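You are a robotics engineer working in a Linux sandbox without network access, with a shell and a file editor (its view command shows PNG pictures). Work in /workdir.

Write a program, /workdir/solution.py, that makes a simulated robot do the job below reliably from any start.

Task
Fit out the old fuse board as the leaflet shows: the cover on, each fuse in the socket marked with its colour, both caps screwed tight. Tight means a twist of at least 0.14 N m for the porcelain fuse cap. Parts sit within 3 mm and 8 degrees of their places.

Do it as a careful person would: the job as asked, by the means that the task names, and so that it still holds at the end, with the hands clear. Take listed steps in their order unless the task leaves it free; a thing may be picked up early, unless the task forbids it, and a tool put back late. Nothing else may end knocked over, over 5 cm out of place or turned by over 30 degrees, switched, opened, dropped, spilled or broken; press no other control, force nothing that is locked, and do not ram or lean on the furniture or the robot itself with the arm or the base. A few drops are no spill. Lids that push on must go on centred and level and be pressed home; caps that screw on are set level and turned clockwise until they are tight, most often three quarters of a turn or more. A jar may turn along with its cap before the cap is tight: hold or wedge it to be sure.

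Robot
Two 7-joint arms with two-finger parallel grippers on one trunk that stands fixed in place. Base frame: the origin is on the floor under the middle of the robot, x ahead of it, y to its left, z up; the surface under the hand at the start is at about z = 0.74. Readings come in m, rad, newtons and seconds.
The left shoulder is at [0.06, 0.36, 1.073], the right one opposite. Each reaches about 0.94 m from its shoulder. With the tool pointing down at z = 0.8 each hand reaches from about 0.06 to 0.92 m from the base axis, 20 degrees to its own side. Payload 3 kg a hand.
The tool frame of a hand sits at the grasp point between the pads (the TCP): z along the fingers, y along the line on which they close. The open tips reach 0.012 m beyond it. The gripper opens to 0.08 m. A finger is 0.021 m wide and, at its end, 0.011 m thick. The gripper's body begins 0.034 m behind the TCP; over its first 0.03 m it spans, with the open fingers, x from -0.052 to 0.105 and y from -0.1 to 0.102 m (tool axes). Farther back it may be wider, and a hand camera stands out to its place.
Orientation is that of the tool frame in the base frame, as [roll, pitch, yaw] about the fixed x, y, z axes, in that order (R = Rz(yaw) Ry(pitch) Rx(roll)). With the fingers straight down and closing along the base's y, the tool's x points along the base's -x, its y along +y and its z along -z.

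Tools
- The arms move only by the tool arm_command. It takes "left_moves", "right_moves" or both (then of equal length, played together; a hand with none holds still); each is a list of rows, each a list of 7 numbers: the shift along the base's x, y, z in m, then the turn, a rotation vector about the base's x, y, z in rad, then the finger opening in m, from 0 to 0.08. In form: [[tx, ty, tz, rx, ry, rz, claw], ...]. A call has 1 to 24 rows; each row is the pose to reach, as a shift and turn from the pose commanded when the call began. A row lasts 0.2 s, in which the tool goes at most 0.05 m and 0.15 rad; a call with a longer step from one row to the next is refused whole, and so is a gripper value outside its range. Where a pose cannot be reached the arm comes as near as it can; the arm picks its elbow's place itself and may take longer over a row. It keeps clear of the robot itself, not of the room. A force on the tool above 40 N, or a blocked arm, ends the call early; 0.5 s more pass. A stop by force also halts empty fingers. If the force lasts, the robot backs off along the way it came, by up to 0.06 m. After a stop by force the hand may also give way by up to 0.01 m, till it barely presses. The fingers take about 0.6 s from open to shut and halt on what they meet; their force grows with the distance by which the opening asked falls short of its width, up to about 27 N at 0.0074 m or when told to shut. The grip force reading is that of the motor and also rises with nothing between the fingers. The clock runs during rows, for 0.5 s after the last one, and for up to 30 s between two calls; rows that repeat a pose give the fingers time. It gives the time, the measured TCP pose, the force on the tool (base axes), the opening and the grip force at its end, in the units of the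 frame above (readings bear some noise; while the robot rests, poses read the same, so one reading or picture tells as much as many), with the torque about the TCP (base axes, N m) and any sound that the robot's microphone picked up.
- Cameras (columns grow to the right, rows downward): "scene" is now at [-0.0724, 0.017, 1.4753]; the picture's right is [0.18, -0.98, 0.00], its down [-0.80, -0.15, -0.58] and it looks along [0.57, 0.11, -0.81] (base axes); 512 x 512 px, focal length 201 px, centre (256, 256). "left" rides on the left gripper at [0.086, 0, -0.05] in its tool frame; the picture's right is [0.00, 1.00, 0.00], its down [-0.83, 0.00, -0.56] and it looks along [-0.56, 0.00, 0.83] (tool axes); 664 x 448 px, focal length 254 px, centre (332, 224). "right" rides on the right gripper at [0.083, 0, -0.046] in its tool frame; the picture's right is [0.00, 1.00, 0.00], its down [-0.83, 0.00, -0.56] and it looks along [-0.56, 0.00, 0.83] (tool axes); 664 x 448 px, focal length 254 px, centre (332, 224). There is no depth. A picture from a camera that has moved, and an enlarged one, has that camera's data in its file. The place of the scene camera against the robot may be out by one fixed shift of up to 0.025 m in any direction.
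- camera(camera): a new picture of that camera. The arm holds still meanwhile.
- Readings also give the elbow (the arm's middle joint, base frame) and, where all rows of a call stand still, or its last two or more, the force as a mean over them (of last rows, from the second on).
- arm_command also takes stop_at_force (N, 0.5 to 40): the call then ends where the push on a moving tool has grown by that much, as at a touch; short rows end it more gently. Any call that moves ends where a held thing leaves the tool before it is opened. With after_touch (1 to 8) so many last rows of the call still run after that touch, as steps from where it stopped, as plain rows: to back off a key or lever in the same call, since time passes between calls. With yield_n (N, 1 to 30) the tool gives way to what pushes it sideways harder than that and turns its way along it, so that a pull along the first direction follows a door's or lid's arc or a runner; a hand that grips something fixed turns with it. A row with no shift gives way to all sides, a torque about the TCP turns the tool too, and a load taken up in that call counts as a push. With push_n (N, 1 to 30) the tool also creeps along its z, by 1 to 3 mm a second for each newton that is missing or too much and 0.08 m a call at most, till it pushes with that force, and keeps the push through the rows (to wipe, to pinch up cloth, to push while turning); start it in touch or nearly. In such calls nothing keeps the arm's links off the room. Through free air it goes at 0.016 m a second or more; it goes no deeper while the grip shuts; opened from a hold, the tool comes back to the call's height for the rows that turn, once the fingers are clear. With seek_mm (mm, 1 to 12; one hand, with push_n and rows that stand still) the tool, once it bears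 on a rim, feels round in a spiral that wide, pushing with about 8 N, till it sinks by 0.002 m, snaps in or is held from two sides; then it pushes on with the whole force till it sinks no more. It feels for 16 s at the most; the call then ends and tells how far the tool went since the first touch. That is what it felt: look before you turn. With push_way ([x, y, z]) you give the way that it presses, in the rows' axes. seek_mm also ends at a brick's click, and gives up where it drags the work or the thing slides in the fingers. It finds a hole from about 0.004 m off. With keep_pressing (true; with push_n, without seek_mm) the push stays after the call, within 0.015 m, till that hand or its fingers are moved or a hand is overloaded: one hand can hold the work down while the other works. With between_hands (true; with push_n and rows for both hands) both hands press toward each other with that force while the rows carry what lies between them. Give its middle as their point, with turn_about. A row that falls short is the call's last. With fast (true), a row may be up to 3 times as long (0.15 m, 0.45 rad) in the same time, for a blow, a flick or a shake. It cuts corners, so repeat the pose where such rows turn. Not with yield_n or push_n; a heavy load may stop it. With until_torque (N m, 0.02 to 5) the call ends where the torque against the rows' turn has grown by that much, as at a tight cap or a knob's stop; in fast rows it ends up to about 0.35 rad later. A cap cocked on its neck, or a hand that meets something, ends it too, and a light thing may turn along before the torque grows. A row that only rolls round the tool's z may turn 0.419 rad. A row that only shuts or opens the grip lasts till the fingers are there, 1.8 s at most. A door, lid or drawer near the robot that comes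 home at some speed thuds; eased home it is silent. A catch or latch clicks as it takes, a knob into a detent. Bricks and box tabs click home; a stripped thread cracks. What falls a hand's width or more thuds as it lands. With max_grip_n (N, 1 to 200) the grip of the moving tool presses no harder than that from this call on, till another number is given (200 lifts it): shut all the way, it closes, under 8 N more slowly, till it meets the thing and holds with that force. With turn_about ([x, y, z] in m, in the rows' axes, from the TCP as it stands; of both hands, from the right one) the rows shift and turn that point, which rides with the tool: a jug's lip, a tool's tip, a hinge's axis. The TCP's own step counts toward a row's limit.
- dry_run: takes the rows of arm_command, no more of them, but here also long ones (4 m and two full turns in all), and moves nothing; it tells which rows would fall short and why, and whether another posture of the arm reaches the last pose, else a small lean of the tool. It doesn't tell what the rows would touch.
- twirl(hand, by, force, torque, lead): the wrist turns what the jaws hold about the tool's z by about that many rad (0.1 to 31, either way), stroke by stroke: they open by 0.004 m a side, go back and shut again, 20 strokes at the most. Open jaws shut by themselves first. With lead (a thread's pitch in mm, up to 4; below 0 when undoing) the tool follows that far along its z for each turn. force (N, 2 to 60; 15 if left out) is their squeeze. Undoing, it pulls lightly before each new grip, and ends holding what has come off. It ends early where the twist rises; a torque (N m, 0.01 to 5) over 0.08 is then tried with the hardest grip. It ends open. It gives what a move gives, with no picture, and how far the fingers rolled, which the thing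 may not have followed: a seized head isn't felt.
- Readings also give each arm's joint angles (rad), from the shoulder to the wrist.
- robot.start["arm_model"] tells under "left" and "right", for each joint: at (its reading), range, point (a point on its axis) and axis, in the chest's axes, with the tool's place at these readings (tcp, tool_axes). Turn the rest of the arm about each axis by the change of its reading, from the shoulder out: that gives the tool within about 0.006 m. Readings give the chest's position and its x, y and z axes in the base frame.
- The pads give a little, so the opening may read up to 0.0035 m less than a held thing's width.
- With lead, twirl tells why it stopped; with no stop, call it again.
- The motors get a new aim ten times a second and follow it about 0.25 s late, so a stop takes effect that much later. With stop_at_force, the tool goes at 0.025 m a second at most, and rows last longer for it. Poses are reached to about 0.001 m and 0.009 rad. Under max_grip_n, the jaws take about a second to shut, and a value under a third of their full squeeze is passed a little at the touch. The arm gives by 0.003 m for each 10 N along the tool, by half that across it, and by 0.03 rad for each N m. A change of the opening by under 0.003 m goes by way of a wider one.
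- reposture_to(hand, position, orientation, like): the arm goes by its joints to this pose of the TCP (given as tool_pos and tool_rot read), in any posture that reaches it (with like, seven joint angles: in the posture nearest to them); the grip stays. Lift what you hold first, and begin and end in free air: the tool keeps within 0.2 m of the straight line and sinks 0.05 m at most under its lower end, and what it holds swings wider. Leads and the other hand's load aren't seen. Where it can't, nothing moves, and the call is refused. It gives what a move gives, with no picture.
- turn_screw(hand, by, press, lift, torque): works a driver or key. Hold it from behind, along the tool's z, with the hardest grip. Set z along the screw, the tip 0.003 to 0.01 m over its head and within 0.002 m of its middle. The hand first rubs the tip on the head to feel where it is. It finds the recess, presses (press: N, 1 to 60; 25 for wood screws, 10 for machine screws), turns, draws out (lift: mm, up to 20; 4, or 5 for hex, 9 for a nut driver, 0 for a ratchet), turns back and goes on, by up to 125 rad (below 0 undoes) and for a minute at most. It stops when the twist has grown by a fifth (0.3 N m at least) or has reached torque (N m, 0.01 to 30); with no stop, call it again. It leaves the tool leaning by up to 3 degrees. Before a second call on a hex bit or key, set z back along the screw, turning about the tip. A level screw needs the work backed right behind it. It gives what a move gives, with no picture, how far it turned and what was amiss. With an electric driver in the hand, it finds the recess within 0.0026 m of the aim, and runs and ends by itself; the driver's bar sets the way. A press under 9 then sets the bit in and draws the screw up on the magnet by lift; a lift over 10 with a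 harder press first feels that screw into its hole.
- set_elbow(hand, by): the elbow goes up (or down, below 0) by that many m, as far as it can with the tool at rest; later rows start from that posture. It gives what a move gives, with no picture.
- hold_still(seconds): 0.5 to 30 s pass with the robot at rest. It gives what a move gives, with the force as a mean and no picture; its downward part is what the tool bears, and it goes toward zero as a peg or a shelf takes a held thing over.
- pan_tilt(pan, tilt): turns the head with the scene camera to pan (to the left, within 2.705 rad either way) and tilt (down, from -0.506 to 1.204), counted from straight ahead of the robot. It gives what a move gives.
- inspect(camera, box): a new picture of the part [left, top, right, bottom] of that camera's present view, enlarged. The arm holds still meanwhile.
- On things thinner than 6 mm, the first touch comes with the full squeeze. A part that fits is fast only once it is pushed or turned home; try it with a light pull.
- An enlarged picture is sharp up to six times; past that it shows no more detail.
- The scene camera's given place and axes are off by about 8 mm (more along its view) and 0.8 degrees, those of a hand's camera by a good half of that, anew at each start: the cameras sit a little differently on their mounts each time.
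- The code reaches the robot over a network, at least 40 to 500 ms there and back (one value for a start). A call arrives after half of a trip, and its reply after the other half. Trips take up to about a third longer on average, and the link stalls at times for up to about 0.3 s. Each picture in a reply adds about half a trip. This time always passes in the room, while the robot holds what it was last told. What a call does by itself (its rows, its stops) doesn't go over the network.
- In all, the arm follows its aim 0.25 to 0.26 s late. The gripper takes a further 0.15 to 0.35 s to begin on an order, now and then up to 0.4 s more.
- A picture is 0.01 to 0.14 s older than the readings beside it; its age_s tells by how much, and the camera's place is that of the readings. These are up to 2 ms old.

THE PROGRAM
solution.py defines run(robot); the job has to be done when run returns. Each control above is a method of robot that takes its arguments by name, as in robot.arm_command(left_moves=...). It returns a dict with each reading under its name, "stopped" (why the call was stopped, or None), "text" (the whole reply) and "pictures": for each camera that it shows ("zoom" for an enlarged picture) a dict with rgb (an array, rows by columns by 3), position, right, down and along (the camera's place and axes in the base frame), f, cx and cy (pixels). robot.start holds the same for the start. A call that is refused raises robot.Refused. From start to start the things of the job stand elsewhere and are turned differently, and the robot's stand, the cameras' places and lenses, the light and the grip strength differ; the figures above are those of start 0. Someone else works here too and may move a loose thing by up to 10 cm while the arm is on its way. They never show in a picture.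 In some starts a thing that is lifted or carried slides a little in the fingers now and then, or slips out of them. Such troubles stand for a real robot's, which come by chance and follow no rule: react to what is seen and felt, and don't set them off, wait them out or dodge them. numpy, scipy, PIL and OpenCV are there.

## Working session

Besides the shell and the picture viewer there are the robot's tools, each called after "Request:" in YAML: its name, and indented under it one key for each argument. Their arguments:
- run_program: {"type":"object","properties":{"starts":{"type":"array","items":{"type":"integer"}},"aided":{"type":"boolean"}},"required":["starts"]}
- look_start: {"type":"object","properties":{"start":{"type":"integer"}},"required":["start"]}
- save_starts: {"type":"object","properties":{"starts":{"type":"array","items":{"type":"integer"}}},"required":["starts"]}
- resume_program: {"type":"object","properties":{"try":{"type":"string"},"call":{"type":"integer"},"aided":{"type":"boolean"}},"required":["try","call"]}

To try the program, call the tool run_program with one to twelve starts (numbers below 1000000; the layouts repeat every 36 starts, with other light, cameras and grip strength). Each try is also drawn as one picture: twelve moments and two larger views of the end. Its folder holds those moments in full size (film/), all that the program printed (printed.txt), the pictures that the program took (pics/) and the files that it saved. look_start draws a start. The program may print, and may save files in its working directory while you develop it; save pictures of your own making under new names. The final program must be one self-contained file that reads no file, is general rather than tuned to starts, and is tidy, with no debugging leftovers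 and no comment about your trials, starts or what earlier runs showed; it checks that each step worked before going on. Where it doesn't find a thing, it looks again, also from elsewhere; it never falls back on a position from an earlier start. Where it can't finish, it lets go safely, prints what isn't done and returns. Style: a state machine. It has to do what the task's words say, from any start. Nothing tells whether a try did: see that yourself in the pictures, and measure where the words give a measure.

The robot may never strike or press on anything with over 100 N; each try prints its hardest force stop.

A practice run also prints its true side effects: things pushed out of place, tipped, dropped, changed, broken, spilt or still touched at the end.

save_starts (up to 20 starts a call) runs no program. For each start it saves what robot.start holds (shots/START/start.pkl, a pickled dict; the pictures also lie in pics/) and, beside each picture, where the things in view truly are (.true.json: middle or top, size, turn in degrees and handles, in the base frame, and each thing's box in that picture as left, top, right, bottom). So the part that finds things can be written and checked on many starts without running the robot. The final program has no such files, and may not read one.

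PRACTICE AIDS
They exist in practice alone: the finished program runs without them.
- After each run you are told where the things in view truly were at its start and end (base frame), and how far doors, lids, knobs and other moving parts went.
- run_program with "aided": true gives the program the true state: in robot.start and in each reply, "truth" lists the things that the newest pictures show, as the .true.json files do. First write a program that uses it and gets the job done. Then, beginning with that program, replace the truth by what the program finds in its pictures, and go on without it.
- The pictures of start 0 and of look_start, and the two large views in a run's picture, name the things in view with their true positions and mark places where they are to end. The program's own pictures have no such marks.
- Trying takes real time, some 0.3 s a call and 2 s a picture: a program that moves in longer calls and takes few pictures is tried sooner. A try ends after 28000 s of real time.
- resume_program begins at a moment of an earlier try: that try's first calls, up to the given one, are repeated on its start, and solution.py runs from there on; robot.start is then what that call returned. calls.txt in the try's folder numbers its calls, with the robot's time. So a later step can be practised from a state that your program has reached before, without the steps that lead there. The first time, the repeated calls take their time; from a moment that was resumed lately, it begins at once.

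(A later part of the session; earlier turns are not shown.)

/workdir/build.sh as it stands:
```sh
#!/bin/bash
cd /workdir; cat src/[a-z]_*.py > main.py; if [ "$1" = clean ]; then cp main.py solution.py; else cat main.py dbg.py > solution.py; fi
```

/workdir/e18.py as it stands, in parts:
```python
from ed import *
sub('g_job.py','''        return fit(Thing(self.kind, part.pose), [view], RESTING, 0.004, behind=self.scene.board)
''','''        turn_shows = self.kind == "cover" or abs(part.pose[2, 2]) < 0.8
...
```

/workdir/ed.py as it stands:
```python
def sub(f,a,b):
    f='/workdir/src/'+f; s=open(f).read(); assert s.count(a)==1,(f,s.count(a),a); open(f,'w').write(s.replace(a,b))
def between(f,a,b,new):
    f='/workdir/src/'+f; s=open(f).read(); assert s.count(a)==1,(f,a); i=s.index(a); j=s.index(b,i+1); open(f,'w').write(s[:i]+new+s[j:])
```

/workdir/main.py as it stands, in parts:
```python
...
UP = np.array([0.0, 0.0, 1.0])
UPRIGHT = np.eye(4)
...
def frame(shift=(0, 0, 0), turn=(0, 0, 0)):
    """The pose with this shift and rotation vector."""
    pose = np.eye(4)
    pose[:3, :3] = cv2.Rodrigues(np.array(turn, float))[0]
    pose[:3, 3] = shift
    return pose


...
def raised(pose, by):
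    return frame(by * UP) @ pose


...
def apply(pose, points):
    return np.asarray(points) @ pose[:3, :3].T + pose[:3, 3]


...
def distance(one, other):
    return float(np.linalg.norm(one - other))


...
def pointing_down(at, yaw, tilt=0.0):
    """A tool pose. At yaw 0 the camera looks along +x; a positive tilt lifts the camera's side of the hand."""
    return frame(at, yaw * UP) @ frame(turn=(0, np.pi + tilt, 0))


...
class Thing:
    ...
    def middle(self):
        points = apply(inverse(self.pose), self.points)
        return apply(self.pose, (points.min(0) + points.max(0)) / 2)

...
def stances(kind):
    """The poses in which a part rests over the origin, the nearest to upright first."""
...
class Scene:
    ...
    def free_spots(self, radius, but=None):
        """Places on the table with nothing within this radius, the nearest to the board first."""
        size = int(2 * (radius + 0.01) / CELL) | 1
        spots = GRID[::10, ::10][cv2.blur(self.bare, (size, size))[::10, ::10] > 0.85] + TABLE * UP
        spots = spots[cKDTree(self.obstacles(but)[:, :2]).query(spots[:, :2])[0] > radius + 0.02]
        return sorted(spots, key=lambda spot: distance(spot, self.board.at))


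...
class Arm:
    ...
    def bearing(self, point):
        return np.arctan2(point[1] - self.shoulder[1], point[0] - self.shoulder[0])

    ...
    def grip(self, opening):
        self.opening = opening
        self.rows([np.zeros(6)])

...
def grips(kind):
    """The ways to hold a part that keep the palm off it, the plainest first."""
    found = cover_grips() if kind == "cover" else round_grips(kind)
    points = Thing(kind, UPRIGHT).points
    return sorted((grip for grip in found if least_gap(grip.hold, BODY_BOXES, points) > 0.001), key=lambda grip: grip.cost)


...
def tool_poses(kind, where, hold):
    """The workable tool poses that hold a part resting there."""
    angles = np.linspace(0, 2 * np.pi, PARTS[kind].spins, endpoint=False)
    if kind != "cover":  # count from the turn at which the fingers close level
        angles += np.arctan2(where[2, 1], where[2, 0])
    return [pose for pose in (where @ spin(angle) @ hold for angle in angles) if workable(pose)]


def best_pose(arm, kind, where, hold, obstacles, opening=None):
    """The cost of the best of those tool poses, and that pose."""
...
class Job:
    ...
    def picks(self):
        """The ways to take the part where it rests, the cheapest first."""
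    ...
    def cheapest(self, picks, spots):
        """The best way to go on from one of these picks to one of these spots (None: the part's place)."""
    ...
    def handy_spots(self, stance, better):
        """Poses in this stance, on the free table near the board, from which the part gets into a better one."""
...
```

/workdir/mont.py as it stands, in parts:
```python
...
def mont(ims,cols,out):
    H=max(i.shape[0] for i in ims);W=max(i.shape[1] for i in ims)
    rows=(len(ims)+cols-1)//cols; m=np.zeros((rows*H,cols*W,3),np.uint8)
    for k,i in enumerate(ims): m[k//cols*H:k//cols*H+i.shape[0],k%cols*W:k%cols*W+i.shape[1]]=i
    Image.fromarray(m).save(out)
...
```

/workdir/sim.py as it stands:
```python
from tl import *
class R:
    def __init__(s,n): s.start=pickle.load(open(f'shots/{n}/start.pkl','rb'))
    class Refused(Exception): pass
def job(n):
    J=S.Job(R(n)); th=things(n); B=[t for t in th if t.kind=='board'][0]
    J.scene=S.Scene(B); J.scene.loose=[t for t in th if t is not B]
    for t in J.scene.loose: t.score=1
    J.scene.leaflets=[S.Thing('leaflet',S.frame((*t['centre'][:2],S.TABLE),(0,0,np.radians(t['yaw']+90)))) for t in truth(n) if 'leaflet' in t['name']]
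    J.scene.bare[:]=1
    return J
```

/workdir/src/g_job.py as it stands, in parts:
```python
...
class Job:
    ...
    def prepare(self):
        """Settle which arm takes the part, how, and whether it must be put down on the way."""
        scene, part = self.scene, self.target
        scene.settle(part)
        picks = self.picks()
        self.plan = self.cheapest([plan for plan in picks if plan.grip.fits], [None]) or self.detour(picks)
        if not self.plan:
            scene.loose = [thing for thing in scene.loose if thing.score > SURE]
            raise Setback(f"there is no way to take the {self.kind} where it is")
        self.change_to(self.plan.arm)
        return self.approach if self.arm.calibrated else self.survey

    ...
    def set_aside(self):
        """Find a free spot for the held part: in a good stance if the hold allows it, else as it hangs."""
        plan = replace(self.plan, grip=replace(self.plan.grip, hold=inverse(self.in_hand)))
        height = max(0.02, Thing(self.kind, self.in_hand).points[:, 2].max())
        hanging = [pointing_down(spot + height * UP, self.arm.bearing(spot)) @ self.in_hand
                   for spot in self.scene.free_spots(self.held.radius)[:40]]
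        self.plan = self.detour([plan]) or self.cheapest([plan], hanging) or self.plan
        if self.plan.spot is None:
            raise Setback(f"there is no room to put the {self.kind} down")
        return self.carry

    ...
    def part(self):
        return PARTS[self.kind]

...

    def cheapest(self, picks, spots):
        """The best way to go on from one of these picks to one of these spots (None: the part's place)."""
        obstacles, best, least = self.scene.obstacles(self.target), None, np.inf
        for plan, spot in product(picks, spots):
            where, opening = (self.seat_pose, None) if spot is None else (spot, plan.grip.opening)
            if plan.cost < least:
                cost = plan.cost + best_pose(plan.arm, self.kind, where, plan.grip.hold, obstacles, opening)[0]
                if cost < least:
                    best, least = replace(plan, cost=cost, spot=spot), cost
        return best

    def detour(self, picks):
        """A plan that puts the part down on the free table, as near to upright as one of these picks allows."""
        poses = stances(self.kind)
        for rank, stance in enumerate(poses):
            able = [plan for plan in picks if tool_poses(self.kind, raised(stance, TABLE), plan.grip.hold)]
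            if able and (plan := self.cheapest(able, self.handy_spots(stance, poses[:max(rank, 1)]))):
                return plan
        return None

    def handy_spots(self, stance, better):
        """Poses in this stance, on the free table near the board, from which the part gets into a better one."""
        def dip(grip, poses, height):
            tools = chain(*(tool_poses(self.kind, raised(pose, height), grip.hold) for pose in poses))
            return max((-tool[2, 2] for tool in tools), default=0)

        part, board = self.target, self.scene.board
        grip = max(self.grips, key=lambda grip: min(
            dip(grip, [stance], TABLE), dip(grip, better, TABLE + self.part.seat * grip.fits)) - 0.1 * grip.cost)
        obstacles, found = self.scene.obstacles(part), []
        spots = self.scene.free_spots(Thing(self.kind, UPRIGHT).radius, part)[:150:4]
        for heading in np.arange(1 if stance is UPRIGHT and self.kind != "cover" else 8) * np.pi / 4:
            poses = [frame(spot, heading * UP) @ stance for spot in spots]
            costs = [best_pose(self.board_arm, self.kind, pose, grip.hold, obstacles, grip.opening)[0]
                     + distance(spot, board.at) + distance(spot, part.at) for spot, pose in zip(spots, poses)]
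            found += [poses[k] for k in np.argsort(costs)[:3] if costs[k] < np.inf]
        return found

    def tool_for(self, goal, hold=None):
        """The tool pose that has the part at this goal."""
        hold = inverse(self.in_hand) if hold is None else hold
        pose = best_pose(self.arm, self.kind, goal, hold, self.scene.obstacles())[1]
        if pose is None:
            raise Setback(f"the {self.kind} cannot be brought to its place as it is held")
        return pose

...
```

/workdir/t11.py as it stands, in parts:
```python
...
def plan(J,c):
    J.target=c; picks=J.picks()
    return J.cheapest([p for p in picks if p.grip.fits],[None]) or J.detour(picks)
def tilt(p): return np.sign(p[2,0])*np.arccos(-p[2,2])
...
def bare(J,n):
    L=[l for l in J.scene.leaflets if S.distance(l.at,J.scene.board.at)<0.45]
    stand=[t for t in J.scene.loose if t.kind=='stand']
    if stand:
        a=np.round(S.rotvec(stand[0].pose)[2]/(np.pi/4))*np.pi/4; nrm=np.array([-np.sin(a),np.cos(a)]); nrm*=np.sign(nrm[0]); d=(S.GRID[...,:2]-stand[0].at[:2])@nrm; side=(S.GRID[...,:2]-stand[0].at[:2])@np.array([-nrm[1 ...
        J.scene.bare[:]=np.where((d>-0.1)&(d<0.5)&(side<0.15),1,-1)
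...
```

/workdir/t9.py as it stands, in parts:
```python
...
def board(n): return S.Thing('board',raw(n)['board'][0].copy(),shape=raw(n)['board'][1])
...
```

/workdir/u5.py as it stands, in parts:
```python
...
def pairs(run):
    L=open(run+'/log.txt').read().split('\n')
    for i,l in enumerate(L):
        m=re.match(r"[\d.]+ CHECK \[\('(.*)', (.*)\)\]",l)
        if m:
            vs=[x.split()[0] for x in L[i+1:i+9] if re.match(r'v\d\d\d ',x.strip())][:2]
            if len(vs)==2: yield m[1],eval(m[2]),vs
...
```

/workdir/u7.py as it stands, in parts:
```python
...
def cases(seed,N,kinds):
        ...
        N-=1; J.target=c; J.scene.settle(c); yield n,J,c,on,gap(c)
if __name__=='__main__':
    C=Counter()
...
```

```bash
cd /workdir && export OMP_NUM_THREADS=1 OPENBLAS_NUM_THREADS=1 && (timeout 550 python3 t18.py 1 45 > a.out 2>&1 & timeout 550 python3 t18.py 2 45 > b.out 2>&1; wait; cat a.out b.out | cut -c1-250)
```

```text
17 red fuse stance 1 table gap 54 [ 0.52 -0.  ] 2.2r w22 t-0.00 r1.4 4s -> 0.00 [ 0.44 -0.41] ; 3.5r w22 t0.75 r0.1 1s
35 cover stance 2 table gap 45 [ 0.74 -0.25] 2.2r w36 t0.75 r-2.4 1s -> 0.00 [ 0.8  -0.34] ; 1.7r w54 t-0.97 r-1.6 0s
14 green fuse stance 1 table gap 14 [0.4  0.24] 3.4r w50 t0.26 r-0.4 4s -> 0.00 [ 0.55 -0.3 ] ; 3.7r w22 t0.75 r0.6 1s
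30 cap stance 1 table gap 45 [0.7  0.02] 3.8r w33 t0.00 r2.0 3s -> 0.00 [ 0.6  -0.23] ; 3.4r w34 t0.75 r-1.8 2s
16 green fuse stance 1 slab gap 19 [ 0.39 -0.44] 3.8r w50 t-0.00 r-0.6 6s -> 0.00 [ 0.34 -0.69] ; 3.5r w22 t0.75 r1.6 1s
24 cap stance 3 slab gap 12 [0.73 0.04] 3.7r w34 t-0.50 r-2.1 12s -> -0.30 [ 0.79 -0.32] ; 2.3r w34 t-0.00 r0.7 3s -> 0.00 [ 0.82 -0.35] ; 3.7r w34 t0.60 r0.7 1s
7 cap stance 1 table gap 55 [0.6 0. ] 2.7r w34 t0.40 r0.1 4s -> 0.00 [0.51 0.16] ; 3.7r w34 t0.75 r-2.4 2s
18 cap stance 1 table gap 52 [0.51 0.15] 2.5r w34 t0.20 r2.0 3s -> 0.00 [ 0.78 -0.3 ] ; 3.5r w34 t0.75 r2.3 1s
15 cap stance 1 slab gap 9 [ 0.69 -0.07] 3.3r w34 t0.40 r-1.7 5s -> 0.00 [ 0.64 -0.22] ; 3.4r w34 t0.75 r-2.6 1s
17 cap stance 3 table gap 34 [ 0.42 -0.09] 3.8r w34 t-0.40 r-1.8 11s -> -0.30 [0.39 0.04] ; 3.6r w34 t0.60 r-2.4 2s
16 cap stance 1 slab gap 7 [ 0.45 -0.39] 3.3r w34 t0.50 r1.0 5s -> 0.00 [ 0.29 -0.56] ; 3.4r w34 t0.75 r-2.4 1s
25 red fuse stance 1 table gap 10 [0.48 0.06] 4.2r w50 t-0.26 r-1.3 4s -> 0.00 [ 0.67 -0.48] ; 3.5r w22 t0.75 r0.9 1s
32 cap stance 3 table gap 34 [0.49 0.08] 3.6r w34 t-0.40 r1.4 9s -> -0.30 [0.45 0.19] ; 4.4r w34 t0.60 r-2.5 2s
18 cap stance 1 table gap 42 [0.75 0.05] 4.3l w33 t-0.00 r-1.6 2s -> 0.00 [0.53 0.2 ] ; 3.4r w34 t0.75 r0.7 1s
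25 cap stance 1 table gap 7 [ 0.58 -0.04] 3.9r w33 t0.52 r0.1 5s -> 0.00 [ 0.67 -0.47] ; 3.5r w34 t0.75 r0.9 2s
13 cap stance 1 table gap 16 [0.72 0.06] 3.4r w33 t0.00 r-2.3 3s -> 0.00 [0.62 0.14] ; 3.5r w34 t0.75 r0.8 1s
10 cap stance 1 table gap 19 [ 0.42 -0.49] 3.3r w34 t0.75 r0.6 1s
26 cover stance 3 table gap 41 [ 0.67 -0.3 ] 3.8r w54 t0.75 r2.5 2s -> 0.00 [ 0.76 -0.26] ; 1.8r w54 t-0.97 r-2.5 0s
11 red fuse stance 1 slab gap 10 [ 0.5  -0.08] 3.8r w22 t0.75 r0.6 4s
23 cover stance 2 table gap 9 [ 0.54 -0.17] 2.8r w36 t0.75 r2.5 2s -> 0.00 [ 0.62 -0.34] ; 1.8r w54 t-0.97 r-1.6 0s
29 cap stance 3 table gap 27 [ 0.81 -0.2 ] 3.6r w34 t-0.40 r0.6 4s -> -0.30 [ 0.79 -0.35] ; 3.5r w34 t0.60 r0.7 1s
24 cap stance 3 table gap 71 [0.55 0.14] 3.6r w34 t-0.40 r0.8 8s -> -0.30 [ 0.79 -0.32] ; 2.3r w34 t-0.00 r0.7 3s -> 0.00 [ 0.82 -0.35] ; 3.7r w34 t0.60 r0.7 1s
22 red fuse stance 1 table gap 12 [0.55 0.03] 3.9r w50 t0.00 r-2.1 3s -> 0.00 [ 0.62 -0.22] ; 3.5r w22 t0.75 r-1.8 1s
24 cap stance 3 table gap 42 [ 0.75 -0.13] 3.6r w34 t-0.40 r0.4 6s -> -0.30 [ 0.73 -0.29] ; 3.5r w34 t0.60 r0.6 1s
16 red fuse stance 1 table gap 42 [ 0.48 -0.32] 4.0r w50 t0.26 r0.5 3s -> 0.00 [ 0.25 -0.57] ; 3.4r w22 t0.75 r-1.4 1s
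9 red fuse stance 1 table gap 25 [0.67 0.02] 3.1r w50 t0.00 r-2.4 3s -> 0.00 [ 0.47 -0.1 ] ; 3.6r w22 t0.75 r-2.1 1s
5 cover stance 1 table gap 126 [ 0.86 -0.3 ] 2.1r w36 t-0.82 r-0.1 1s -> 0.00 [ 0.79 -0.34] ; 1.7r w54 t-0.97 r0.8 0s
1 red fuse stance 1 slab gap 38 [ 0.58 -0.03] 5.0l w22 t-0.56 r-0.1 3s
2 cap stance 3 slab gap 6 [ 0.39 -0.51] 3.6r w34 t-0.50 r1.5 8s -> -0.30 [ 0.43 -0.71] ; 3.6r w34 t0.60 r1.5 1s
30 cover stance 3 table gap 7 [ 0.74 -0.18] 4.5r w54 t-0.50 r0.4 1s -> 0.00 [0.48 0.22] ; 1.7r w54 t-0.97 r0.7 1s
29 red fuse stance 1 slab gap 30 [ 0.68 -0.2 ] 3.9r w22 t0.75 r-2.1 2s
28 cap stance 1 table gap 46 [ 0.83 -0.21] 5.4r w34 t0.60 r2.0 1s
2 cap stance 3 table gap 33 [ 0.41 -0.32] 3.6r w34 t-0.40 r-2.3 9s -> -0.30 [ 0.46 -0.28] ; 2.1r w34 t-0.00 r0.6 4s -> 0.00 [ 0.52 -0.28] ; 3.7r w34 t0.75 r-2.5 2s
13 cap stance 1 table gap 19 [ 0.75 -0.21] 2.7r w34 t0.40 r-1.6 2s -> 0.00 [ 0.76 -0.25] ; 3.3r w34 t0.75 r-2.5 1s
4 green fuse stance 1 table gap 13 [0.45 0.16] 3.6r w50 t0.00 r0.2 2s -> 0.00 [ 0.71 -0.19] ; 3.9r w22 t0.75 r-1.8 1s
13 cap stance 1 table gap 55 [0.66 0.06] 2.2r w34 t-0.00 r0.2 2s -> 0.00 [0.62 0.14] ; 3.5r w34 t0.75 r0.8 1s
15 cap stance 1 table gap 83 [0.55 0.13] 3.8r w34 t0.60 r2.0 2s
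19 cover stance 2 table gap 22 [ 0.88 -0.26] NONE
25 red fuse stance 1 table gap 5 [0.49 0.17] 3.6r w22 t0.75 r0.6 2s
13 red fuse stance 1 table gap 31 [0.56 0.07] 3.8r w50 t0.26 r-0.7 3s -> 0.00 [ 0.82 -0.3 ] ; 3.6r w22 t0.75 r-2.4 1s
31 cap stance 1 slab gap 20 [ 0.73 -0.1 ] 4.2r w33 t-0.26 r-1.7 4s -> 0.00 [ 0.66 -0.06] ; 3.3r w34 t0.75 r1.9 1s
10 cap stance 1 table gap 18 [ 0.43 -0.43] 5.1r w34 t0.60 r-0.1 1s
3 green fuse stance 1 table gap 19 [ 0.42 -0.18] 2.6r w22 t-0.00 r-0.8 4s -> 0.00 [ 0.53 -0.38] ; 3.4r w22 t0.75 r-0.0 1s
13 red fuse stance 1 table gap 16 [0.51 0.11] 3.6r w50 t0.52 r0.1 3s -> 0.00 [ 0.63 -0.2 ] ; 3.7r w22 t0.75 r1.2 1s
2 red fuse stance 1 table gap 9 [ 0.45 -0.44] 3.0r w22 t0.30 r-0.3 3s -> 0.00 [ 0.39 -0.64] ; 3.6r w22 t0.75 r-2.3 1s
bad 1
30 green fuse stance 1 table gap 75 [ 0.53 -0.22] 2.1r w22 t-0.00 r0.4 5s -> 0.00 [ 0.7 -0.3] ; 3.7r w22 t0.75 r2.3 1s
35 cover stance 3 table gap 5 [ 0.78 -0.16] 4.5r w54 t0.60 r1.4 2s -> 0.00 [ 0.76 -0.26] ; 1.9r w54 t-0.82 r-2.5 0s
1 green fuse stance 1 table gap 42 [0.64 0.19] 4.0r w50 t-0.26 r-0.5 3s -> 0.00 [0.43 0.21] ; 3.5r w22 t0.75 r1.3 1s
30 green fuse stance 1 table gap 22 [ 0.53 -0.14] NONE
7 green fuse stance 1 table gap 59 [0.55 0.05] 2.6r w22 t0.30 r-1.8 9s -> 0.00 [0.57 0.13] ; 3.5r w22 t0.75 r0.8 2s
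3 cap stance 3 table gap 97 [ 0.41 -0.26] 3.5r w34 t-0.40 r0.0 9s -> -0.30 [ 0.47 -0.34] ; 3.3r w34 t0.75 r1.5 2s
31 cover stance 3 table gap 23 [ 0.51 -0.  ] 2.4r w54 t0.00 r1.1 5s -> -1.00 [0.7  0.06] ; 2.1r w54 t-0.00 r-0.6 4s -> -1.00 [0.7  0.06] ; 2.1r w54 t-0.00 r-0.6 3s -> -1.00 [0.7  0.06] ; 2.1r w54 t-0.00 r-0.6 4s -> -1.00 [0.7  0.06]
7 cap stance 3 table gap 59 [ 0.84 -0.23] 3.6r w34 t-0.40 r0.5 5s -> -0.30 [ 0.76 -0.35] ; 5.1r w34 t0.60 r0.7 1s
31 cap stance 3 slab gap 7 [ 0.7  -0.17] 3.4r w34 t-0.50 r-0.2 6s -> -0.30 [ 0.58 -0.07] ; 5.5l w34 t0.60 r-0.1 1s
19 cap stance 3 table gap 85 [ 0.65 -0.  ] 3.5r w34 t-0.40 r-0.5 8s -> -0.30 [0.66 0.01] ; 4.1r w34 t0.60 r-2.1 1s
6 red fuse stance 1 table gap 20 [0.71 0.04] 3.3l w22 t-0.00 r-0.5 2s -> 0.00 [0.56 0.2 ] ; 3.5r w22 t0.75 r-2.4 1s
3 cap stance 1 table gap 81 [0.6  0.11] 4.8l w34 t0.60 r-1.0 2s
35 cover stance 3 table gap 18 [ 0.74 -0.23] 4.3r w54 t0.60 r1.6 2s -> 0.00 [ 0.76 -0.26] ; 1.9r w54 t-0.82 r-2.5 0s
8 cap stance 1 table gap 137 [0.56 0.12] 4.0r w34 t0.60 r-1.8 2s
31 cap stance 1 slab gap 24 [ 0.78 -0.06] 4.6r w34 t0.33 r0.2 3s -> 0.00 [ 0.76 -0.28] ; 3.6r w34 t0.75 r-2.4 1s
8 green fuse stance 1 table gap 5 [ 0.38 -0.09] NONE
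6 red fuse stance 1 table gap 4 [ 0.76 -0.03] NONE
8 cap stance 1 slab gap 30 [ 0.51 -0.2 ] 4.1r w34 t-0.50 r1.4 3s
12 green fuse stance 1 slab gap 27 [ 0.48 -0.03] 3.8r w50 t0.00 r0.1 7s -> 0.00 [ 0.41 -0.28] ; 3.5r w22 t0.75 r-1.7 1s
34 cap stance 3 table gap 143 [ 0.87 -0.22] 3.6r w34 t-0.40 r-0.3 5s -> -0.30 [ 0.82 -0.26] ; 2.1r w34 t-0.00 r0.6 3s -> 0.00 [ 0.69 -0.34] ; 3.4r w34 t0.75 r-0.1 1s
18 cover stance 3 table gap 5 [ 0.85 -0.14] 4.5r w54 t0.60 r1.1 1s -> 0.00 [ 0.76 -0.29] ; 1.9r w54 t-0.82 r-2.5 0s
22 cap stance 3 table gap 42 [ 0.81 -0.09] 3.5r w34 t-0.40 r-0.1 5s -> -0.30 [ 0.76 -0.22] ; 3.3r w34 t0.75 r-2.5 1s
24 green fuse stance 1 table gap 44 [0.63 0.1 ] 2.2r w22 t0.20 r0.3 6s -> 0.00 [ 0.65 -0.26] ; 3.7r w22 t0.75 r-0.2 1s
8 green fuse stance 1 table gap 15 [ 0.36 -0.15] 2.9r w22 t-0.20 r-1.2 4s -> 0.00 [ 0.38 -0.47] ; 3.4r w22 t0.75 r0.2 1s
15 green fuse stance 1 table gap 10 [ 0.55 -0.09] NONE
7 red fuse stance 1 slab gap 8 [ 0.74 -0.22] 3.2r w22 t0.30 r-2.2 4s -> 0.00 [ 0.76 -0.36] ; 3.6r w22 t0.75 r2.4 1s
28 cap stance 3 table gap 119 [ 0.76 -0.36] 3.6r w34 t-0.40 r0.0 4s -> -0.30 [ 0.73 -0.38] ; 3.9r w34 t0.60 r0.8 1s
3 cap stance 1 table gap 5 [ 0.53 -0.24] 3.9r w33 t-0.26 r-0.2 4s -> 0.00 [ 0.5  -0.37] ; 3.3r w34 t0.75 r1.6 1s
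7 green fuse stance 1 table gap 25 [ 0.62 -0.08] 2.2r w22 t-0.00 r-1.4 3s -> 0.00 [ 0.61 -0.21] ; 3.6r w22 t0.75 r2.1 2s
11 cap stance 3 table gap 72 [0.56 0.1 ] 3.5r w34 t-0.40 r-1.0 10s -> -0.30 [0.51 0.16] ; 2.1r w34 t-0.00 r0.7 3s -> 0.00 [ 0.32 -0.08] ; 3.7l w34 t0.75 r-0.5 2s
19 cap stance 1 table gap 41 [ 0.63 -0.05] 2.3r w34 t-0.00 r-2.2 3s -> 0.00 [ 0.68 -0.01] ; 3.3r w34 t0.75 r1.0 1s
0 cap stance 1 table gap 163 [0.66 0.26] 3.5r w34 t0.60 r2.2 1s
8 red fuse stance 1 table gap 9 [ 0.42 -0.01] NONE
5 green fuse stance 1 slab gap 17 [ 0.57 -0.1 ] 4.2r w50 t-0.00 r-1.5 4s -> 0.00 [0.51 0.07] ; 3.4r w22 t0.75 r0.7 1s
28 cover stance 2 slab gap 24 [ 0.76 -0.04] 2.9r w36 t0.75 r1.2 1s -> 0.00 [ 0.82 -0.37] ; 2.1r w54 t-0.82 r0.8 1s -> 1.00 [ 0.82 -0.39] ; 0.8r w54 t-0.00 r-0.7 1s
29 red fuse stance 1 slab gap 5 [ 0.62 -0.11] 5.5l w50 t0.79 r-0.6 4s -> 0.00 [0.49 0.09] ; 3.6r w22 t0.75 r-1.5 1s
1 cap stance 1 table gap 32 [ 0.53 -0.05] 5.4r w34 t0.60 r-1.2 2s
3 cap stance 3 table gap 59 [ 0.42 -0.22] 3.5r w34 t-0.40 r-0.1 9s -> -0.30 [ 0.47 -0.34] ; 3.3r w34 t0.75 r1.5 1s
31 cap stance 3 table gap 65 [ 0.66 -0.04] 3.4r w34 t-0.40 r-0.2 6s -> -0.30 [ 0.58 -0.07] ; 5.5l w34 t0.60 r-0.1 1s
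26 cover stance 2 table gap 59 [ 0.74 -0.32] 2.2r w36 t0.75 r-2.0 1s -> 0.00 [ 0.76 -0.22] ; 1.7r w54 t-0.97 r0.6 0s
25 cap stance 1 table gap 12 [ 0.58 -0.29] 3.7r w34 t0.75 r-2.1 1s
1 cap stance 1 table gap 19 [0.72 0.11] 3.3l w34 t0.20 r-0.9 3s -> 0.00 [0.35 0.13] ; 3.3r w34 t0.75 r2.1 2s
12 cover stance 1 table gap 65 [ 0.52 -0.33] 1.7r w54 t-0.97 r0.3 1s
20 cap stance 3 slab gap 7 [0.67 0.01] 4.2l w34 t-0.50 r-0.4 10s -> -0.30 [0.54 0.17] ; 2.2r w34 t-0.00 r-0.8 3s -> 0.00 [0.56 0.17] ; 3.2r w34 t0.75 r0.7 2s
19 cap stance 3 table gap 109 [0.64 0.04] 3.5r w34 t-0.40 r-0.1 7s -> -0.30 [0.66 0.01] ; 4.1r w34 t0.60 r-2.1 1s
bad 6
```

```bash
cd /workdir && export OMP_NUM_THREADS=1 OPENBLAS_NUM_THREADS=1 && cat > v1.py <<'E'
from t11 import *
n=31;J=job(n); bare(J,n); k='cover'; J.grips=S.grips(k)
own=[t for t in J.scene.loose if t.kind==k][0]; J.scene.loose.remove(own)
st=S.stances(k)
for h in range(4):
    c=S.Thing(k,S.frame((0.7,0.06,0.74),(0,0,h*np.pi/4))@st[3],1); J.target=c
    P=J.picks(); print(h,len(P),[(p.arm.side[0],round(tilt(p.pick),2),round(p.cost,1)) for p in P if abs(tilt(p.pick))>0.45])
    for rank in (1,2):
        able=[p for p in P if S.tool_poses(k,S.raised(st[rank],S.TABLE),p.grip.hold)]
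        sp=J.handy_spots(st[rank],st[:rank]); print('  rank',rank,'able',len(able),'spots',len(sp),np.round([s[:2,3] for s in sp],2).tolist()[:8], J.cheapest(able,sp) is not None)
print(len(J.scene.free_spots(0.067)))
E
python3 v1.py
```

```text
0 94 [('r', np.float64(0.5), np.float64(2.9)), ('r', np.float64(0.6), np.float64(3.1)), ('r', np.float64(0.5), np.float64(3.2)), ('r', np.float64(0.5), np.float64(3.2)), ('r', np.float64(0.75), np.float64(3.3)), ('r', np.float64(0.6), np.float64(3.3)), ('r', np.float64(0.5), np.float64(3.4)), ('r', np.float64(0.6), np.float64(3.4)), ('l', np.float64(0.5), np.float64(3.5)), ('r', np.float64(0.6), np.float64(3.5)), ('r', np.float64(0.75), np.float64(3.6)), ('l', np.float64(0.6), np.float64(3.6)), ('r', np.float64(-0.5), np.float64(3.7)), ('l', np.float64(0.5), np.float64(3.7)), ('l', np.float64(0.5), np.float64(3.7)), ('r', np.float64(0.75), np.float64(3.8)), ('l', np.float64(0.5), np.float64(3.8)), ('l', np.float64(0.75), np.float64(3.8)), ('l', np.float64(0.6), np.float64(3.9)), ('r', np.float64(-0.5), np.float64(3.9)), ('r', np.float64(0.75), np.float64(3.9)), ('l', np.float64(0.6), np.float64(4.0)), ('r', np.float64(0.5), np.float64(4.0)), ('l', np.float64(0.6), np.float64(4.1)), ('l', np.float64(0.75), np.float64(4.1)), ('l', np.float64(-0.5), np.float64(4.2)), ('r', np.float64(0.6), np.float64(4.3)), ('l', np.float64(0.75), np.float64(4.3)), ('l', np.float64(-0.5), np.float64(4.4)), ('l', np.float64(0.75), np.float64(4.5)), ('l', np.float64(0.5), np.float64(4.5)), ('l', np.float64(0.6), np.float64(4.8))]
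  rank 1 able 17 spots 12 [[0.72, 0.0], [0.96, -0.24], [0.9, -0.3], [0.71, 0.01], [0.71, 0.04], [0.71, 0.07], [0.7, 0.08], [0.7, 0.05]] False
  rank 2 able 0 spots 6 [[0.69, 0.02], [0.69, -0.01], [0.69, 0.05], [0.7, -0.02], [0.7, 0.01], [0.94, -0.29]] False
1 97 [('r', np.float64(0.5), np.float64(3.0)), ('r', np.float64(0.6), np.float64(3.2)), ('r', np.float64(0.5), np.float64(3.3)), ('l', np.float64(0.5), np.float64(3.4)), ('r', np.float64(-0.5), np.float64(3.4)), ('r', np.float64(0.6), np.float64(3.4)), ('r', np.float64(0.5), np.float64(3.5)), ('r', np.float64(0.6), np.float64(3.6)), ('l', np.float64(0.6), np.float64(3.6)), ('r', np.float64(-0.5), np.float64(3.6)), ('r', np.float64(-0.5), np.float64(3.6)), ('r', np.float64(0.75), np.float64(3.6)), ('l', np.float64(0.5), np.float64(3.6)), ('r', np.float64(0.75), np.float64(3.7)), ('l', np.float64(0.6), np.float64(3.8)), ('r', np.float64(-0.5), np.float64(3.8)), ('r', np.float64(0.75), np.float64(3.8)), ('r', np.float64(-0.5), np.float64(3.8)), ('l', np.float64(0.5), np.float64(3.8)), ('l', np.float64(0.6), np.float64(4.0)), ('l', np.float64(-0.5), np.float64(4.0)), ('l', np.float64(0.75), np.float64(4.0)), ('l', np.float64(0.75), np.float64(4.0)), ('l', np.float64(0.5), np.float64(4.1)), ('l', np.float64(0.75), np.float64(4.2)), ('l', np.float64(-0.5), np.float64(4.2)), ('l', np.float64(-0.5), np.float64(4.2)), ('l', np.float64(0.5), np.float64(4.3)), ('l', np.float64(0.6), np.float64(4.4)), ('l', np.float64(-0.5), np.float64(4.4)), ('l', np.float64(-0.5), np.float64(4.4)), ('l', np.float64(0.6), np.float64(4.6)), ('l', np.float64(0.75), np.float64(4.8)), ('l', np.float64(0.75), np.float64(5.0))]
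  rank 1 able 23 spots 12 [[0.72, 0.0], [0.96, -0.24], [0.9, -0.3], [0.71, 0.01], [0.71, 0.04], [0.71, 0.07], [0.7, 0.08], [0.7, 0.05]] False
  rank 2 able 0 spots 6 [[0.69, 0.02], [0.69, -0.01], [0.69, 0.05], [0.7, -0.02], [0.7, 0.01], [0.94, -0.29]] False
2 78 [('l', np.float64(0.5), np.float64(3.3)), ('r', np.float64(-0.5), np.float64(3.4)), ('l', np.float64(0.6), np.float64(3.5)), ('l', np.float64(0.5), np.float64(3.6)), ('l', np.float64(0.5), np.float64(3.6)), ('r', np.float64(-0.5), np.float64(3.6)), ('r', np.float64(-0.5), np.float64(3.7)), ('l', np.float64(0.6), np.float64(3.7)), ('r', np.float64(-0.5), np.float64(3.8)), ('l', np.float64(0.6), np.float64(3.9)), ('l', np.float64(0.5), np.float64(3.9)), ('l', np.float64(0.5), np.float64(3.9)), ('l', np.float64(-0.5), np.float64(3.9)), ('l', np.float64(0.75), np.float64(4.1)), ('l', np.float64(0.6), np.float64(4.1)), ('l', np.float64(-0.5), np.float64(4.1)), ('l', np.float64(-0.5), np.float64(4.3)), ('l', np.float64(0.75), np.float64(4.4)), ('l', np.float64(0.75), np.float64(4.4))]
  rank 1 able 15 spots 12 [[0.72, 0.0], [0.96, -0.24], [0.9, -0.3], [0.71, 0.01], [0.71, 0.04], [0.71, 0.07], [0.7, 0.08], [0.7, 0.05]] False
  rank 2 able 0 spots 6 [[0.69, 0.02], [0.69, -0.01], [0.69, 0.05], [0.7, -0.02], [0.7, 0.01], [0.94, -0.29]] False
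3 83 [('r', np.float64(0.5), np.float64(2.9)), ('r', np.float64(0.6), np.float64(3.0)), ('r', np.float64(0.5), np.float64(3.1)), ('r', np.float64(0.5), np.float64(3.1)), ('r', np.float64(0.6), np.float64(3.3)), ('r', np.float64(0.5), np.float64(3.3)), ('r', np.float64(0.6), np.float64(3.3)), ('r', np.float64(0.6), np.float64(3.5)), ('r', np.float64(-0.5), np.float64(3.5)), ('l', np.float64(0.5), np.float64(3.7)), ('r', np.float64(-0.5), np.float64(3.8)), ('l', np.float64(0.5), np.float64(3.8)), ('r', np.float64(0.75), np.float64(3.8)), ('r', np.float64(0.75), np.float64(3.8)), ('r', np.float64(0.5), np.float64(3.8)), ('l', np.float64(-0.5), np.float64(3.9)), ('r', np.float64(-0.5), np.float64(3.9)), ('r', np.float64(0.6), np.float64(4.1)), ('l', np.float64(-0.5), np.float64(4.1)), ('r', np.float64(0.75), np.float64(4.1)), ('l', np.float64(0.6), np.float64(4.3)), ('r', np.float64(0.75), np.float64(4.3)), ('l', np.float64(-0.5), np.float64(4.3)), ('r', np.float64(0.75), np.float64(4.5))]
  rank 1 able 14 spots 12 [[0.72, 0.0], [0.96, -0.24], [0.9, -0.3], [0.71, 0.01], [0.71, 0.04], [0.71, 0.07], [0.7, 0.08], [0.7, 0.05]] False
  rank 2 able 0 spots 6 [[0.69, 0.02], [0.69, -0.01], [0.69, 0.05], [0.7, -0.02], [0.7, 0.01], [0.94, -0.29]] False
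175
```

```bash
cd /workdir && export OMP_NUM_THREADS=1 OPENBLAS_NUM_THREADS=1 && cat > e19.py <<'E'
from ed import *
between('g_job.py','    def cheapest(self, picks, spots):','    def detour(','''    def cheapest(self, picks, spots=((0, None),)):
        """The best way on from one of these picks: to the part's place, or to one of these (cost, spot) pairs."""
        obstacles, best, least = self.scene.obstacles(self.target), None, np.inf
        for plan, (toll, spot) in product(picks, spots):
            where, opening = (self.seat_pose, None) if spot is None else (spot, plan.grip.opening)
            cost = plan.cost + toll
            if cost < least:
                cost += best_pose(plan.arm, self.kind, where, plan.grip.hold, obstacles, opening)[0]
            if cost < least:
                best, least = replace(plan, cost=cost, spot=spot), cost
        return best

''')
between('g_job.py','        obstacles, found = self.scene.obstacles(part), []\n        spots','    def tool_for','''        obstacles, found = self.scene.obstacles(part), []
        spots = self.scene.free_spots(Thing(self.kind, UPRIGHT).radius, part)[:160:4]
        headings = np.arange(1 if stance is UPRIGHT and self.kind != "cover" else 8) * np.pi / 4
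        for spot, heading in product(spots, headings):
            pose = frame(spot, heading * UP) @ stance
            for arm in sorted(self.arms, key=lambda arm: arm is not self.board_arm):
                cost = best_pose(arm, self.kind, pose, grip.hold, obstacles, grip.opening)[0]
                if cost < np.inf:
                    cost += distance(spot, board.at) + distance(spot, part.at) + 2 * (arm is not self.board_arm)
                    found.append((cost, pose))
                    break
        return sorted(found, key=lambda entry: entry[0])

''')
sub('g_job.py','''"""Poses in this stance, on the free table near the board, from which the part gets into a better one."""''','''"""Poses in this stance on the free table near the board, each with the cost of going on to a better one."""''')
sub('g_job.py','self.cheapest([plan for plan in picks if plan.grip.fits], [None])','self.cheapest([plan for plan in picks if plan.grip.fits])')
sub('g_job.py','''hanging = [pointing_down(spot + height * UP, self.arm.bearing(spot)) @ self.in_hand
''','''hanging = [(0, pointing_down(spot + height * UP, self.arm.bearing(spot)) @ self.in_hand)
''')
E
python3 e19.py && ./build.sh && sed -i 's/ if p.grip.fits\],\[None\])/ if p.grip.fits])/' t11.py && (timeout 560 python3 t18.py 1 45 > a.out 2>&1 & timeout 560 python3 t18.py 2 45 > b.out 2>&1; wait; cat a.out b.out | cut -c1-250 | grep -E "stance [23]|NONE|bad|;.*;|[0-9][0-9]s")
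```

```text
35 cover stance 2 table gap 45 [ 0.74 -0.25] 2.7r w36 t0.75 r-2.4 2s -> 0.00 [ 0.8  -0.28] ; 1.8r w54 t-0.82 r-1.7 0s
24 cap stance 3 slab gap 12 [0.73 0.04] 4.4r w34 t-0.50 r-2.1 20s -> -0.30 [ 0.66 -0.2 ] ; 3.5r w34 t0.75 r-1.8 2s
18 cap stance 1 table gap 52 [0.51 0.15] 3.9r w34 t-0.00 r-1.2 10s -> 0.00 [ 0.69 -0.23] ; 3.4r w34 t0.75 r-1.8 7s
15 cap stance 1 slab gap 9 [ 0.69 -0.07] 4.3r w34 t0.40 r-1.7 23s -> 0.00 [ 0.64 -0.22] ; 3.4r w34 t0.75 r-2.6 3s
17 cap stance 3 table gap 34 [ 0.42 -0.09] 4.2r w34 t-0.40 r-1.8 28s -> -0.30 [0.45 0.01] ; 4.2r w34 t0.60 r-2.3 5s
16 cap stance 1 slab gap 7 [ 0.45 -0.39] 4.4r w34 t0.50 r1.0 12s -> 0.00 [ 0.29 -0.56] ; 3.4r w34 t0.75 r-2.4 2s
32 cap stance 3 table gap 34 [0.49 0.08] 4.2r w34 t-0.40 r1.4 23s -> -0.30 [0.45 0.19] ; 4.4r w34 t0.60 r-2.5 3s
26 cover stance 3 table gap 41 [ 0.67 -0.3 ] 4.3r w54 t0.75 r2.5 5s -> 0.00 [ 0.76 -0.22] ; 1.7r w54 t-0.97 r0.6 1s
23 cover stance 2 table gap 9 [ 0.54 -0.17] 3.4r w36 t0.75 r2.5 4s -> 0.00 [ 0.51 -0.3 ] ; 1.7r w54 t-0.97 r-0.9 1s
29 cap stance 3 table gap 27 [ 0.81 -0.2 ] 4.1r w34 t-0.40 r0.6 10s -> -0.30 [0.66 0.07] ; 4.3r w34 t0.60 r-2.2 2s
24 cap stance 3 table gap 71 [0.55 0.14] 4.3r w34 t-0.40 r0.8 15s -> -0.30 [0.5  0.23] ; 3.4r w34 t0.60 r0.6 3s
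24 cap stance 3 table gap 42 [ 0.75 -0.13] 4.0r w34 t-0.40 r0.4 12s -> -0.30 [ 0.71 -0.25] ; 3.2r w34 t0.75 r1.4 1s
2 cap stance 3 slab gap 6 [ 0.39 -0.51] 4.0r w34 t-0.50 r1.5 17s -> -0.30 [ 0.36 -0.69] ; 3.0r w34 t-0.00 r0.1 7s -> 0.00 [ 0.34 -0.61] ; 3.4r w34 t0.75 r-1.6 2s
30 cover stance 3 table gap 7 [ 0.74 -0.18] 5.2r w54 t-0.50 r0.4 3s -> 0.00 [0.51 0.19] ; 1.7r w54 t-0.97 r0.7 1s
2 cap stance 3 table gap 33 [ 0.41 -0.32] 4.0r w34 t-0.40 r-2.3 14s -> -0.30 [ 0.46 -0.28] ; 3.1r w34 t-0.00 r-2.5 6s -> 0.00 [ 0.45 -0.31] ; 3.6r w34 t0.75 r-0.2 2s
19 cover stance 2 table gap 22 [ 0.88 -0.26] NONE
bad 1
30 green fuse stance 1 table gap 75 [ 0.53 -0.22] 3.1r w22 t-0.00 r0.4 11s -> 0.00 [ 0.62 -0.22] ; 3.6r w22 t0.75 r-1.8 1s
35 cover stance 3 table gap 5 [ 0.78 -0.16] 5.1r w54 t0.60 r1.4 2s -> 0.00 [ 0.79 -0.32] ; 1.9r w54 t-0.82 r-2.5 1s
30 green fuse stance 1 table gap 22 [ 0.53 -0.14] NONE
7 green fuse stance 1 table gap 59 [0.55 0.05] 3.6r w22 t0.30 r-1.8 26s -> 0.00 [0.57 0.13] ; 3.5r w22 t0.75 r0.8 3s
3 cap stance 3 table gap 97 [ 0.41 -0.26] 3.9r w34 t-0.40 r0.0 18s -> -0.30 [ 0.47 -0.34] ; 3.3r w34 t0.75 r1.5 3s
31 cover stance 3 table gap 23 [ 0.51 -0.  ] 5.0l w54 t0.60 r0.9 22s -> 0.00 [0.52 0.26] ; 2.2r w54 t-0.82 r-0.1 4s -> 1.00 [0.7 0. ] ; 0.7r w54 t-0.00 r-1.3 5s
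7 cap stance 3 table gap 59 [ 0.84 -0.23] 4.2r w34 t-0.40 r0.5 14s -> -0.30 [ 0.74 -0.33] ; 3.1r w34 t-0.00 r-0.8 7s -> 0.00 [ 0.77 -0.34] ; 3.3r w34 t0.75 r1.5 1s
31 cap stance 3 slab gap 7 [ 0.7  -0.17] 3.8r w34 t-0.50 r-0.2 14s -> -0.30 [ 0.64 -0.04] ; 3.0r w34 t-0.00 r0.3 6s -> 0.00 [ 0.71 -0.07] ; 3.2r w34 t0.75 r1.1 3s
19 cap stance 3 table gap 85 [ 0.65 -0.  ] 4.0r w34 t-0.40 r-0.5 19s -> -0.30 [0.66 0.01] ; 4.1r w34 t0.60 r-2.1 3s
35 cover stance 3 table gap 18 [ 0.74 -0.23] 4.9r w54 t0.60 r1.6 5s -> 0.00 [ 0.79 -0.32] ; 1.9r w54 t-0.82 r-2.5 1s
8 green fuse stance 1 table gap 5 [ 0.38 -0.09] NONE
6 red fuse stance 1 table gap 4 [ 0.76 -0.03] NONE
12 green fuse stance 1 slab gap 27 [ 0.48 -0.03] 4.9r w50 t0.00 r0.1 11s -> 0.00 [ 0.41 -0.28] ; 3.5r w22 t0.75 r-1.7 2s
34 cap stance 3 table gap 143 [ 0.87 -0.22] 4.1r w34 t-0.40 r-0.3 11s -> -0.30 [ 0.82 -0.26] ; 3.1r w34 t-0.00 r0.6 6s -> 0.00 [ 0.69 -0.34] ; 3.4r w34 t0.75 r-0.1 1s
18 cover stance 3 table gap 5 [ 0.85 -0.14] 5.6r w54 t0.60 r1.1 2s -> 0.00 [ 0.76 -0.25] ; 1.7r w54 t-0.97 r0.7 1s
22 cap stance 3 table gap 42 [ 0.81 -0.09] 3.9r w34 t-0.40 r-0.1 13s -> -0.30 [ 0.76 -0.22] ; 3.3r w34 t0.75 r-2.5 2s
24 green fuse stance 1 table gap 44 [0.63 0.1 ] 3.3r w22 t0.20 r0.3 19s -> 0.00 [0.51 0.19] ; 3.5r w22 t0.75 r0.6 2s
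15 green fuse stance 1 table gap 10 [ 0.55 -0.09] NONE
28 cap stance 3 table gap 119 [ 0.76 -0.36] 4.0r w34 t-0.40 r0.0 7s -> -0.30 [ 0.72 -0.35] ; 3.5r w34 t0.60 r-1.6 1s
11 cap stance 3 table gap 72 [0.56 0.1 ] 4.0r w34 t-0.40 r-1.0 22s -> -0.30 [0.51 0.16] ; 3.1r w34 t-0.00 r-2.4 6s -> 0.00 [0.52 0.07] ; 3.5r w34 t0.75 r0.0 2s
8 red fuse stance 1 table gap 9 [ 0.42 -0.01] NONE
28 cover stance 2 slab gap 24 [ 0.76 -0.04] 3.6r w36 t0.75 r1.2 1s -> 0.00 [ 0.89 -0.32] ; 2.4r w54 t-0.97 r-0.0 1s -> 1.00 [ 0.82 -0.39] ; 0.7r w54 t-0.00 r0.8 1s
3 cap stance 3 table gap 59 [ 0.42 -0.22] 3.9r w34 t-0.40 r-0.1 10s -> -0.30 [ 0.47 -0.34] ; 3.3r w34 t0.75 r1.5 1s
31 cap stance 3 table gap 65 [ 0.66 -0.04] 3.7r w34 t-0.40 r-0.2 11s -> -0.30 [ 0.64 -0.04] ; 3.0r w34 t-0.00 r0.3 5s -> 0.00 [ 0.71 -0.07] ; 3.2r w34 t0.75 r1.1 2s
26 cover stance 2 table gap 59 [ 0.74 -0.32] 2.6r w36 t0.75 r-2.0 2s -> 0.00 [ 0.76 -0.22] ; 1.7r w54 t-0.97 r0.6 0s
20 cap stance 3 slab gap 7 [0.67 0.01] 4.7l w34 t-0.50 r-0.4 19s -> -0.30 [0.53 0.18] ; 3.1r w34 t-0.00 r-1.6 5s -> 0.00 [0.62 0.14] ; 3.2r w34 t0.75 r0.8 2s
19 cap stance 3 table gap 109 [0.64 0.04] 4.0r w34 t-0.40 r-0.1 12s -> -0.30 [0.66 0.01] ; 4.1r w34 t0.60 r-2.1 2s
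bad 5
```

```bash
cd /workdir && export OMP_NUM_THREADS=1 OPENBLAS_NUM_THREADS=1 && cat > v2.py <<'E'
from u7 import *
def top(J,c,txt):
    im=np.full((240,240,3),255,np.uint8); f=lambda p:np.int32((p[:,:2]-c.middle[:2])*(1000,-1000)+120)
    for t in [J.scene.board,*J.scene.leaflets,*J.scene.loose]:
        for m,pts in t.shape:
            P=S.apply(t.pose,pts); col=(255,0,0) if t is c else (0,0,0) if P[:,2].max()>0.78 else (150,150,150)
            cv2.polylines(im,[cv2.convexHull(f(P))],True,col,1)
    cv2.putText(im,txt,(2,12),0,0.4,(0,0,255)); return im
if __name__=='__main__':
    ims=[]
    for n,J,c,on,g in cases(int(sys.argv[1]),int(sys.argv[2]),eval(sys.argv[3])):
        J.grips=S.grips(J.kind)
        if not J.picks(): ims.append(top(J,c,'%d %s %s'%(n,c.kind,np.round(c.middle[:2],2))))
    print(len(ims)); mont(ims,6,sys.argv[4])
E
(timeout 560 python3 v2.py 1 120 "[1,2]" o.png & timeout 560 python3 v2.py 2 120 "[0,3,4]" o2.png; wait)
```

```text
19
26
```

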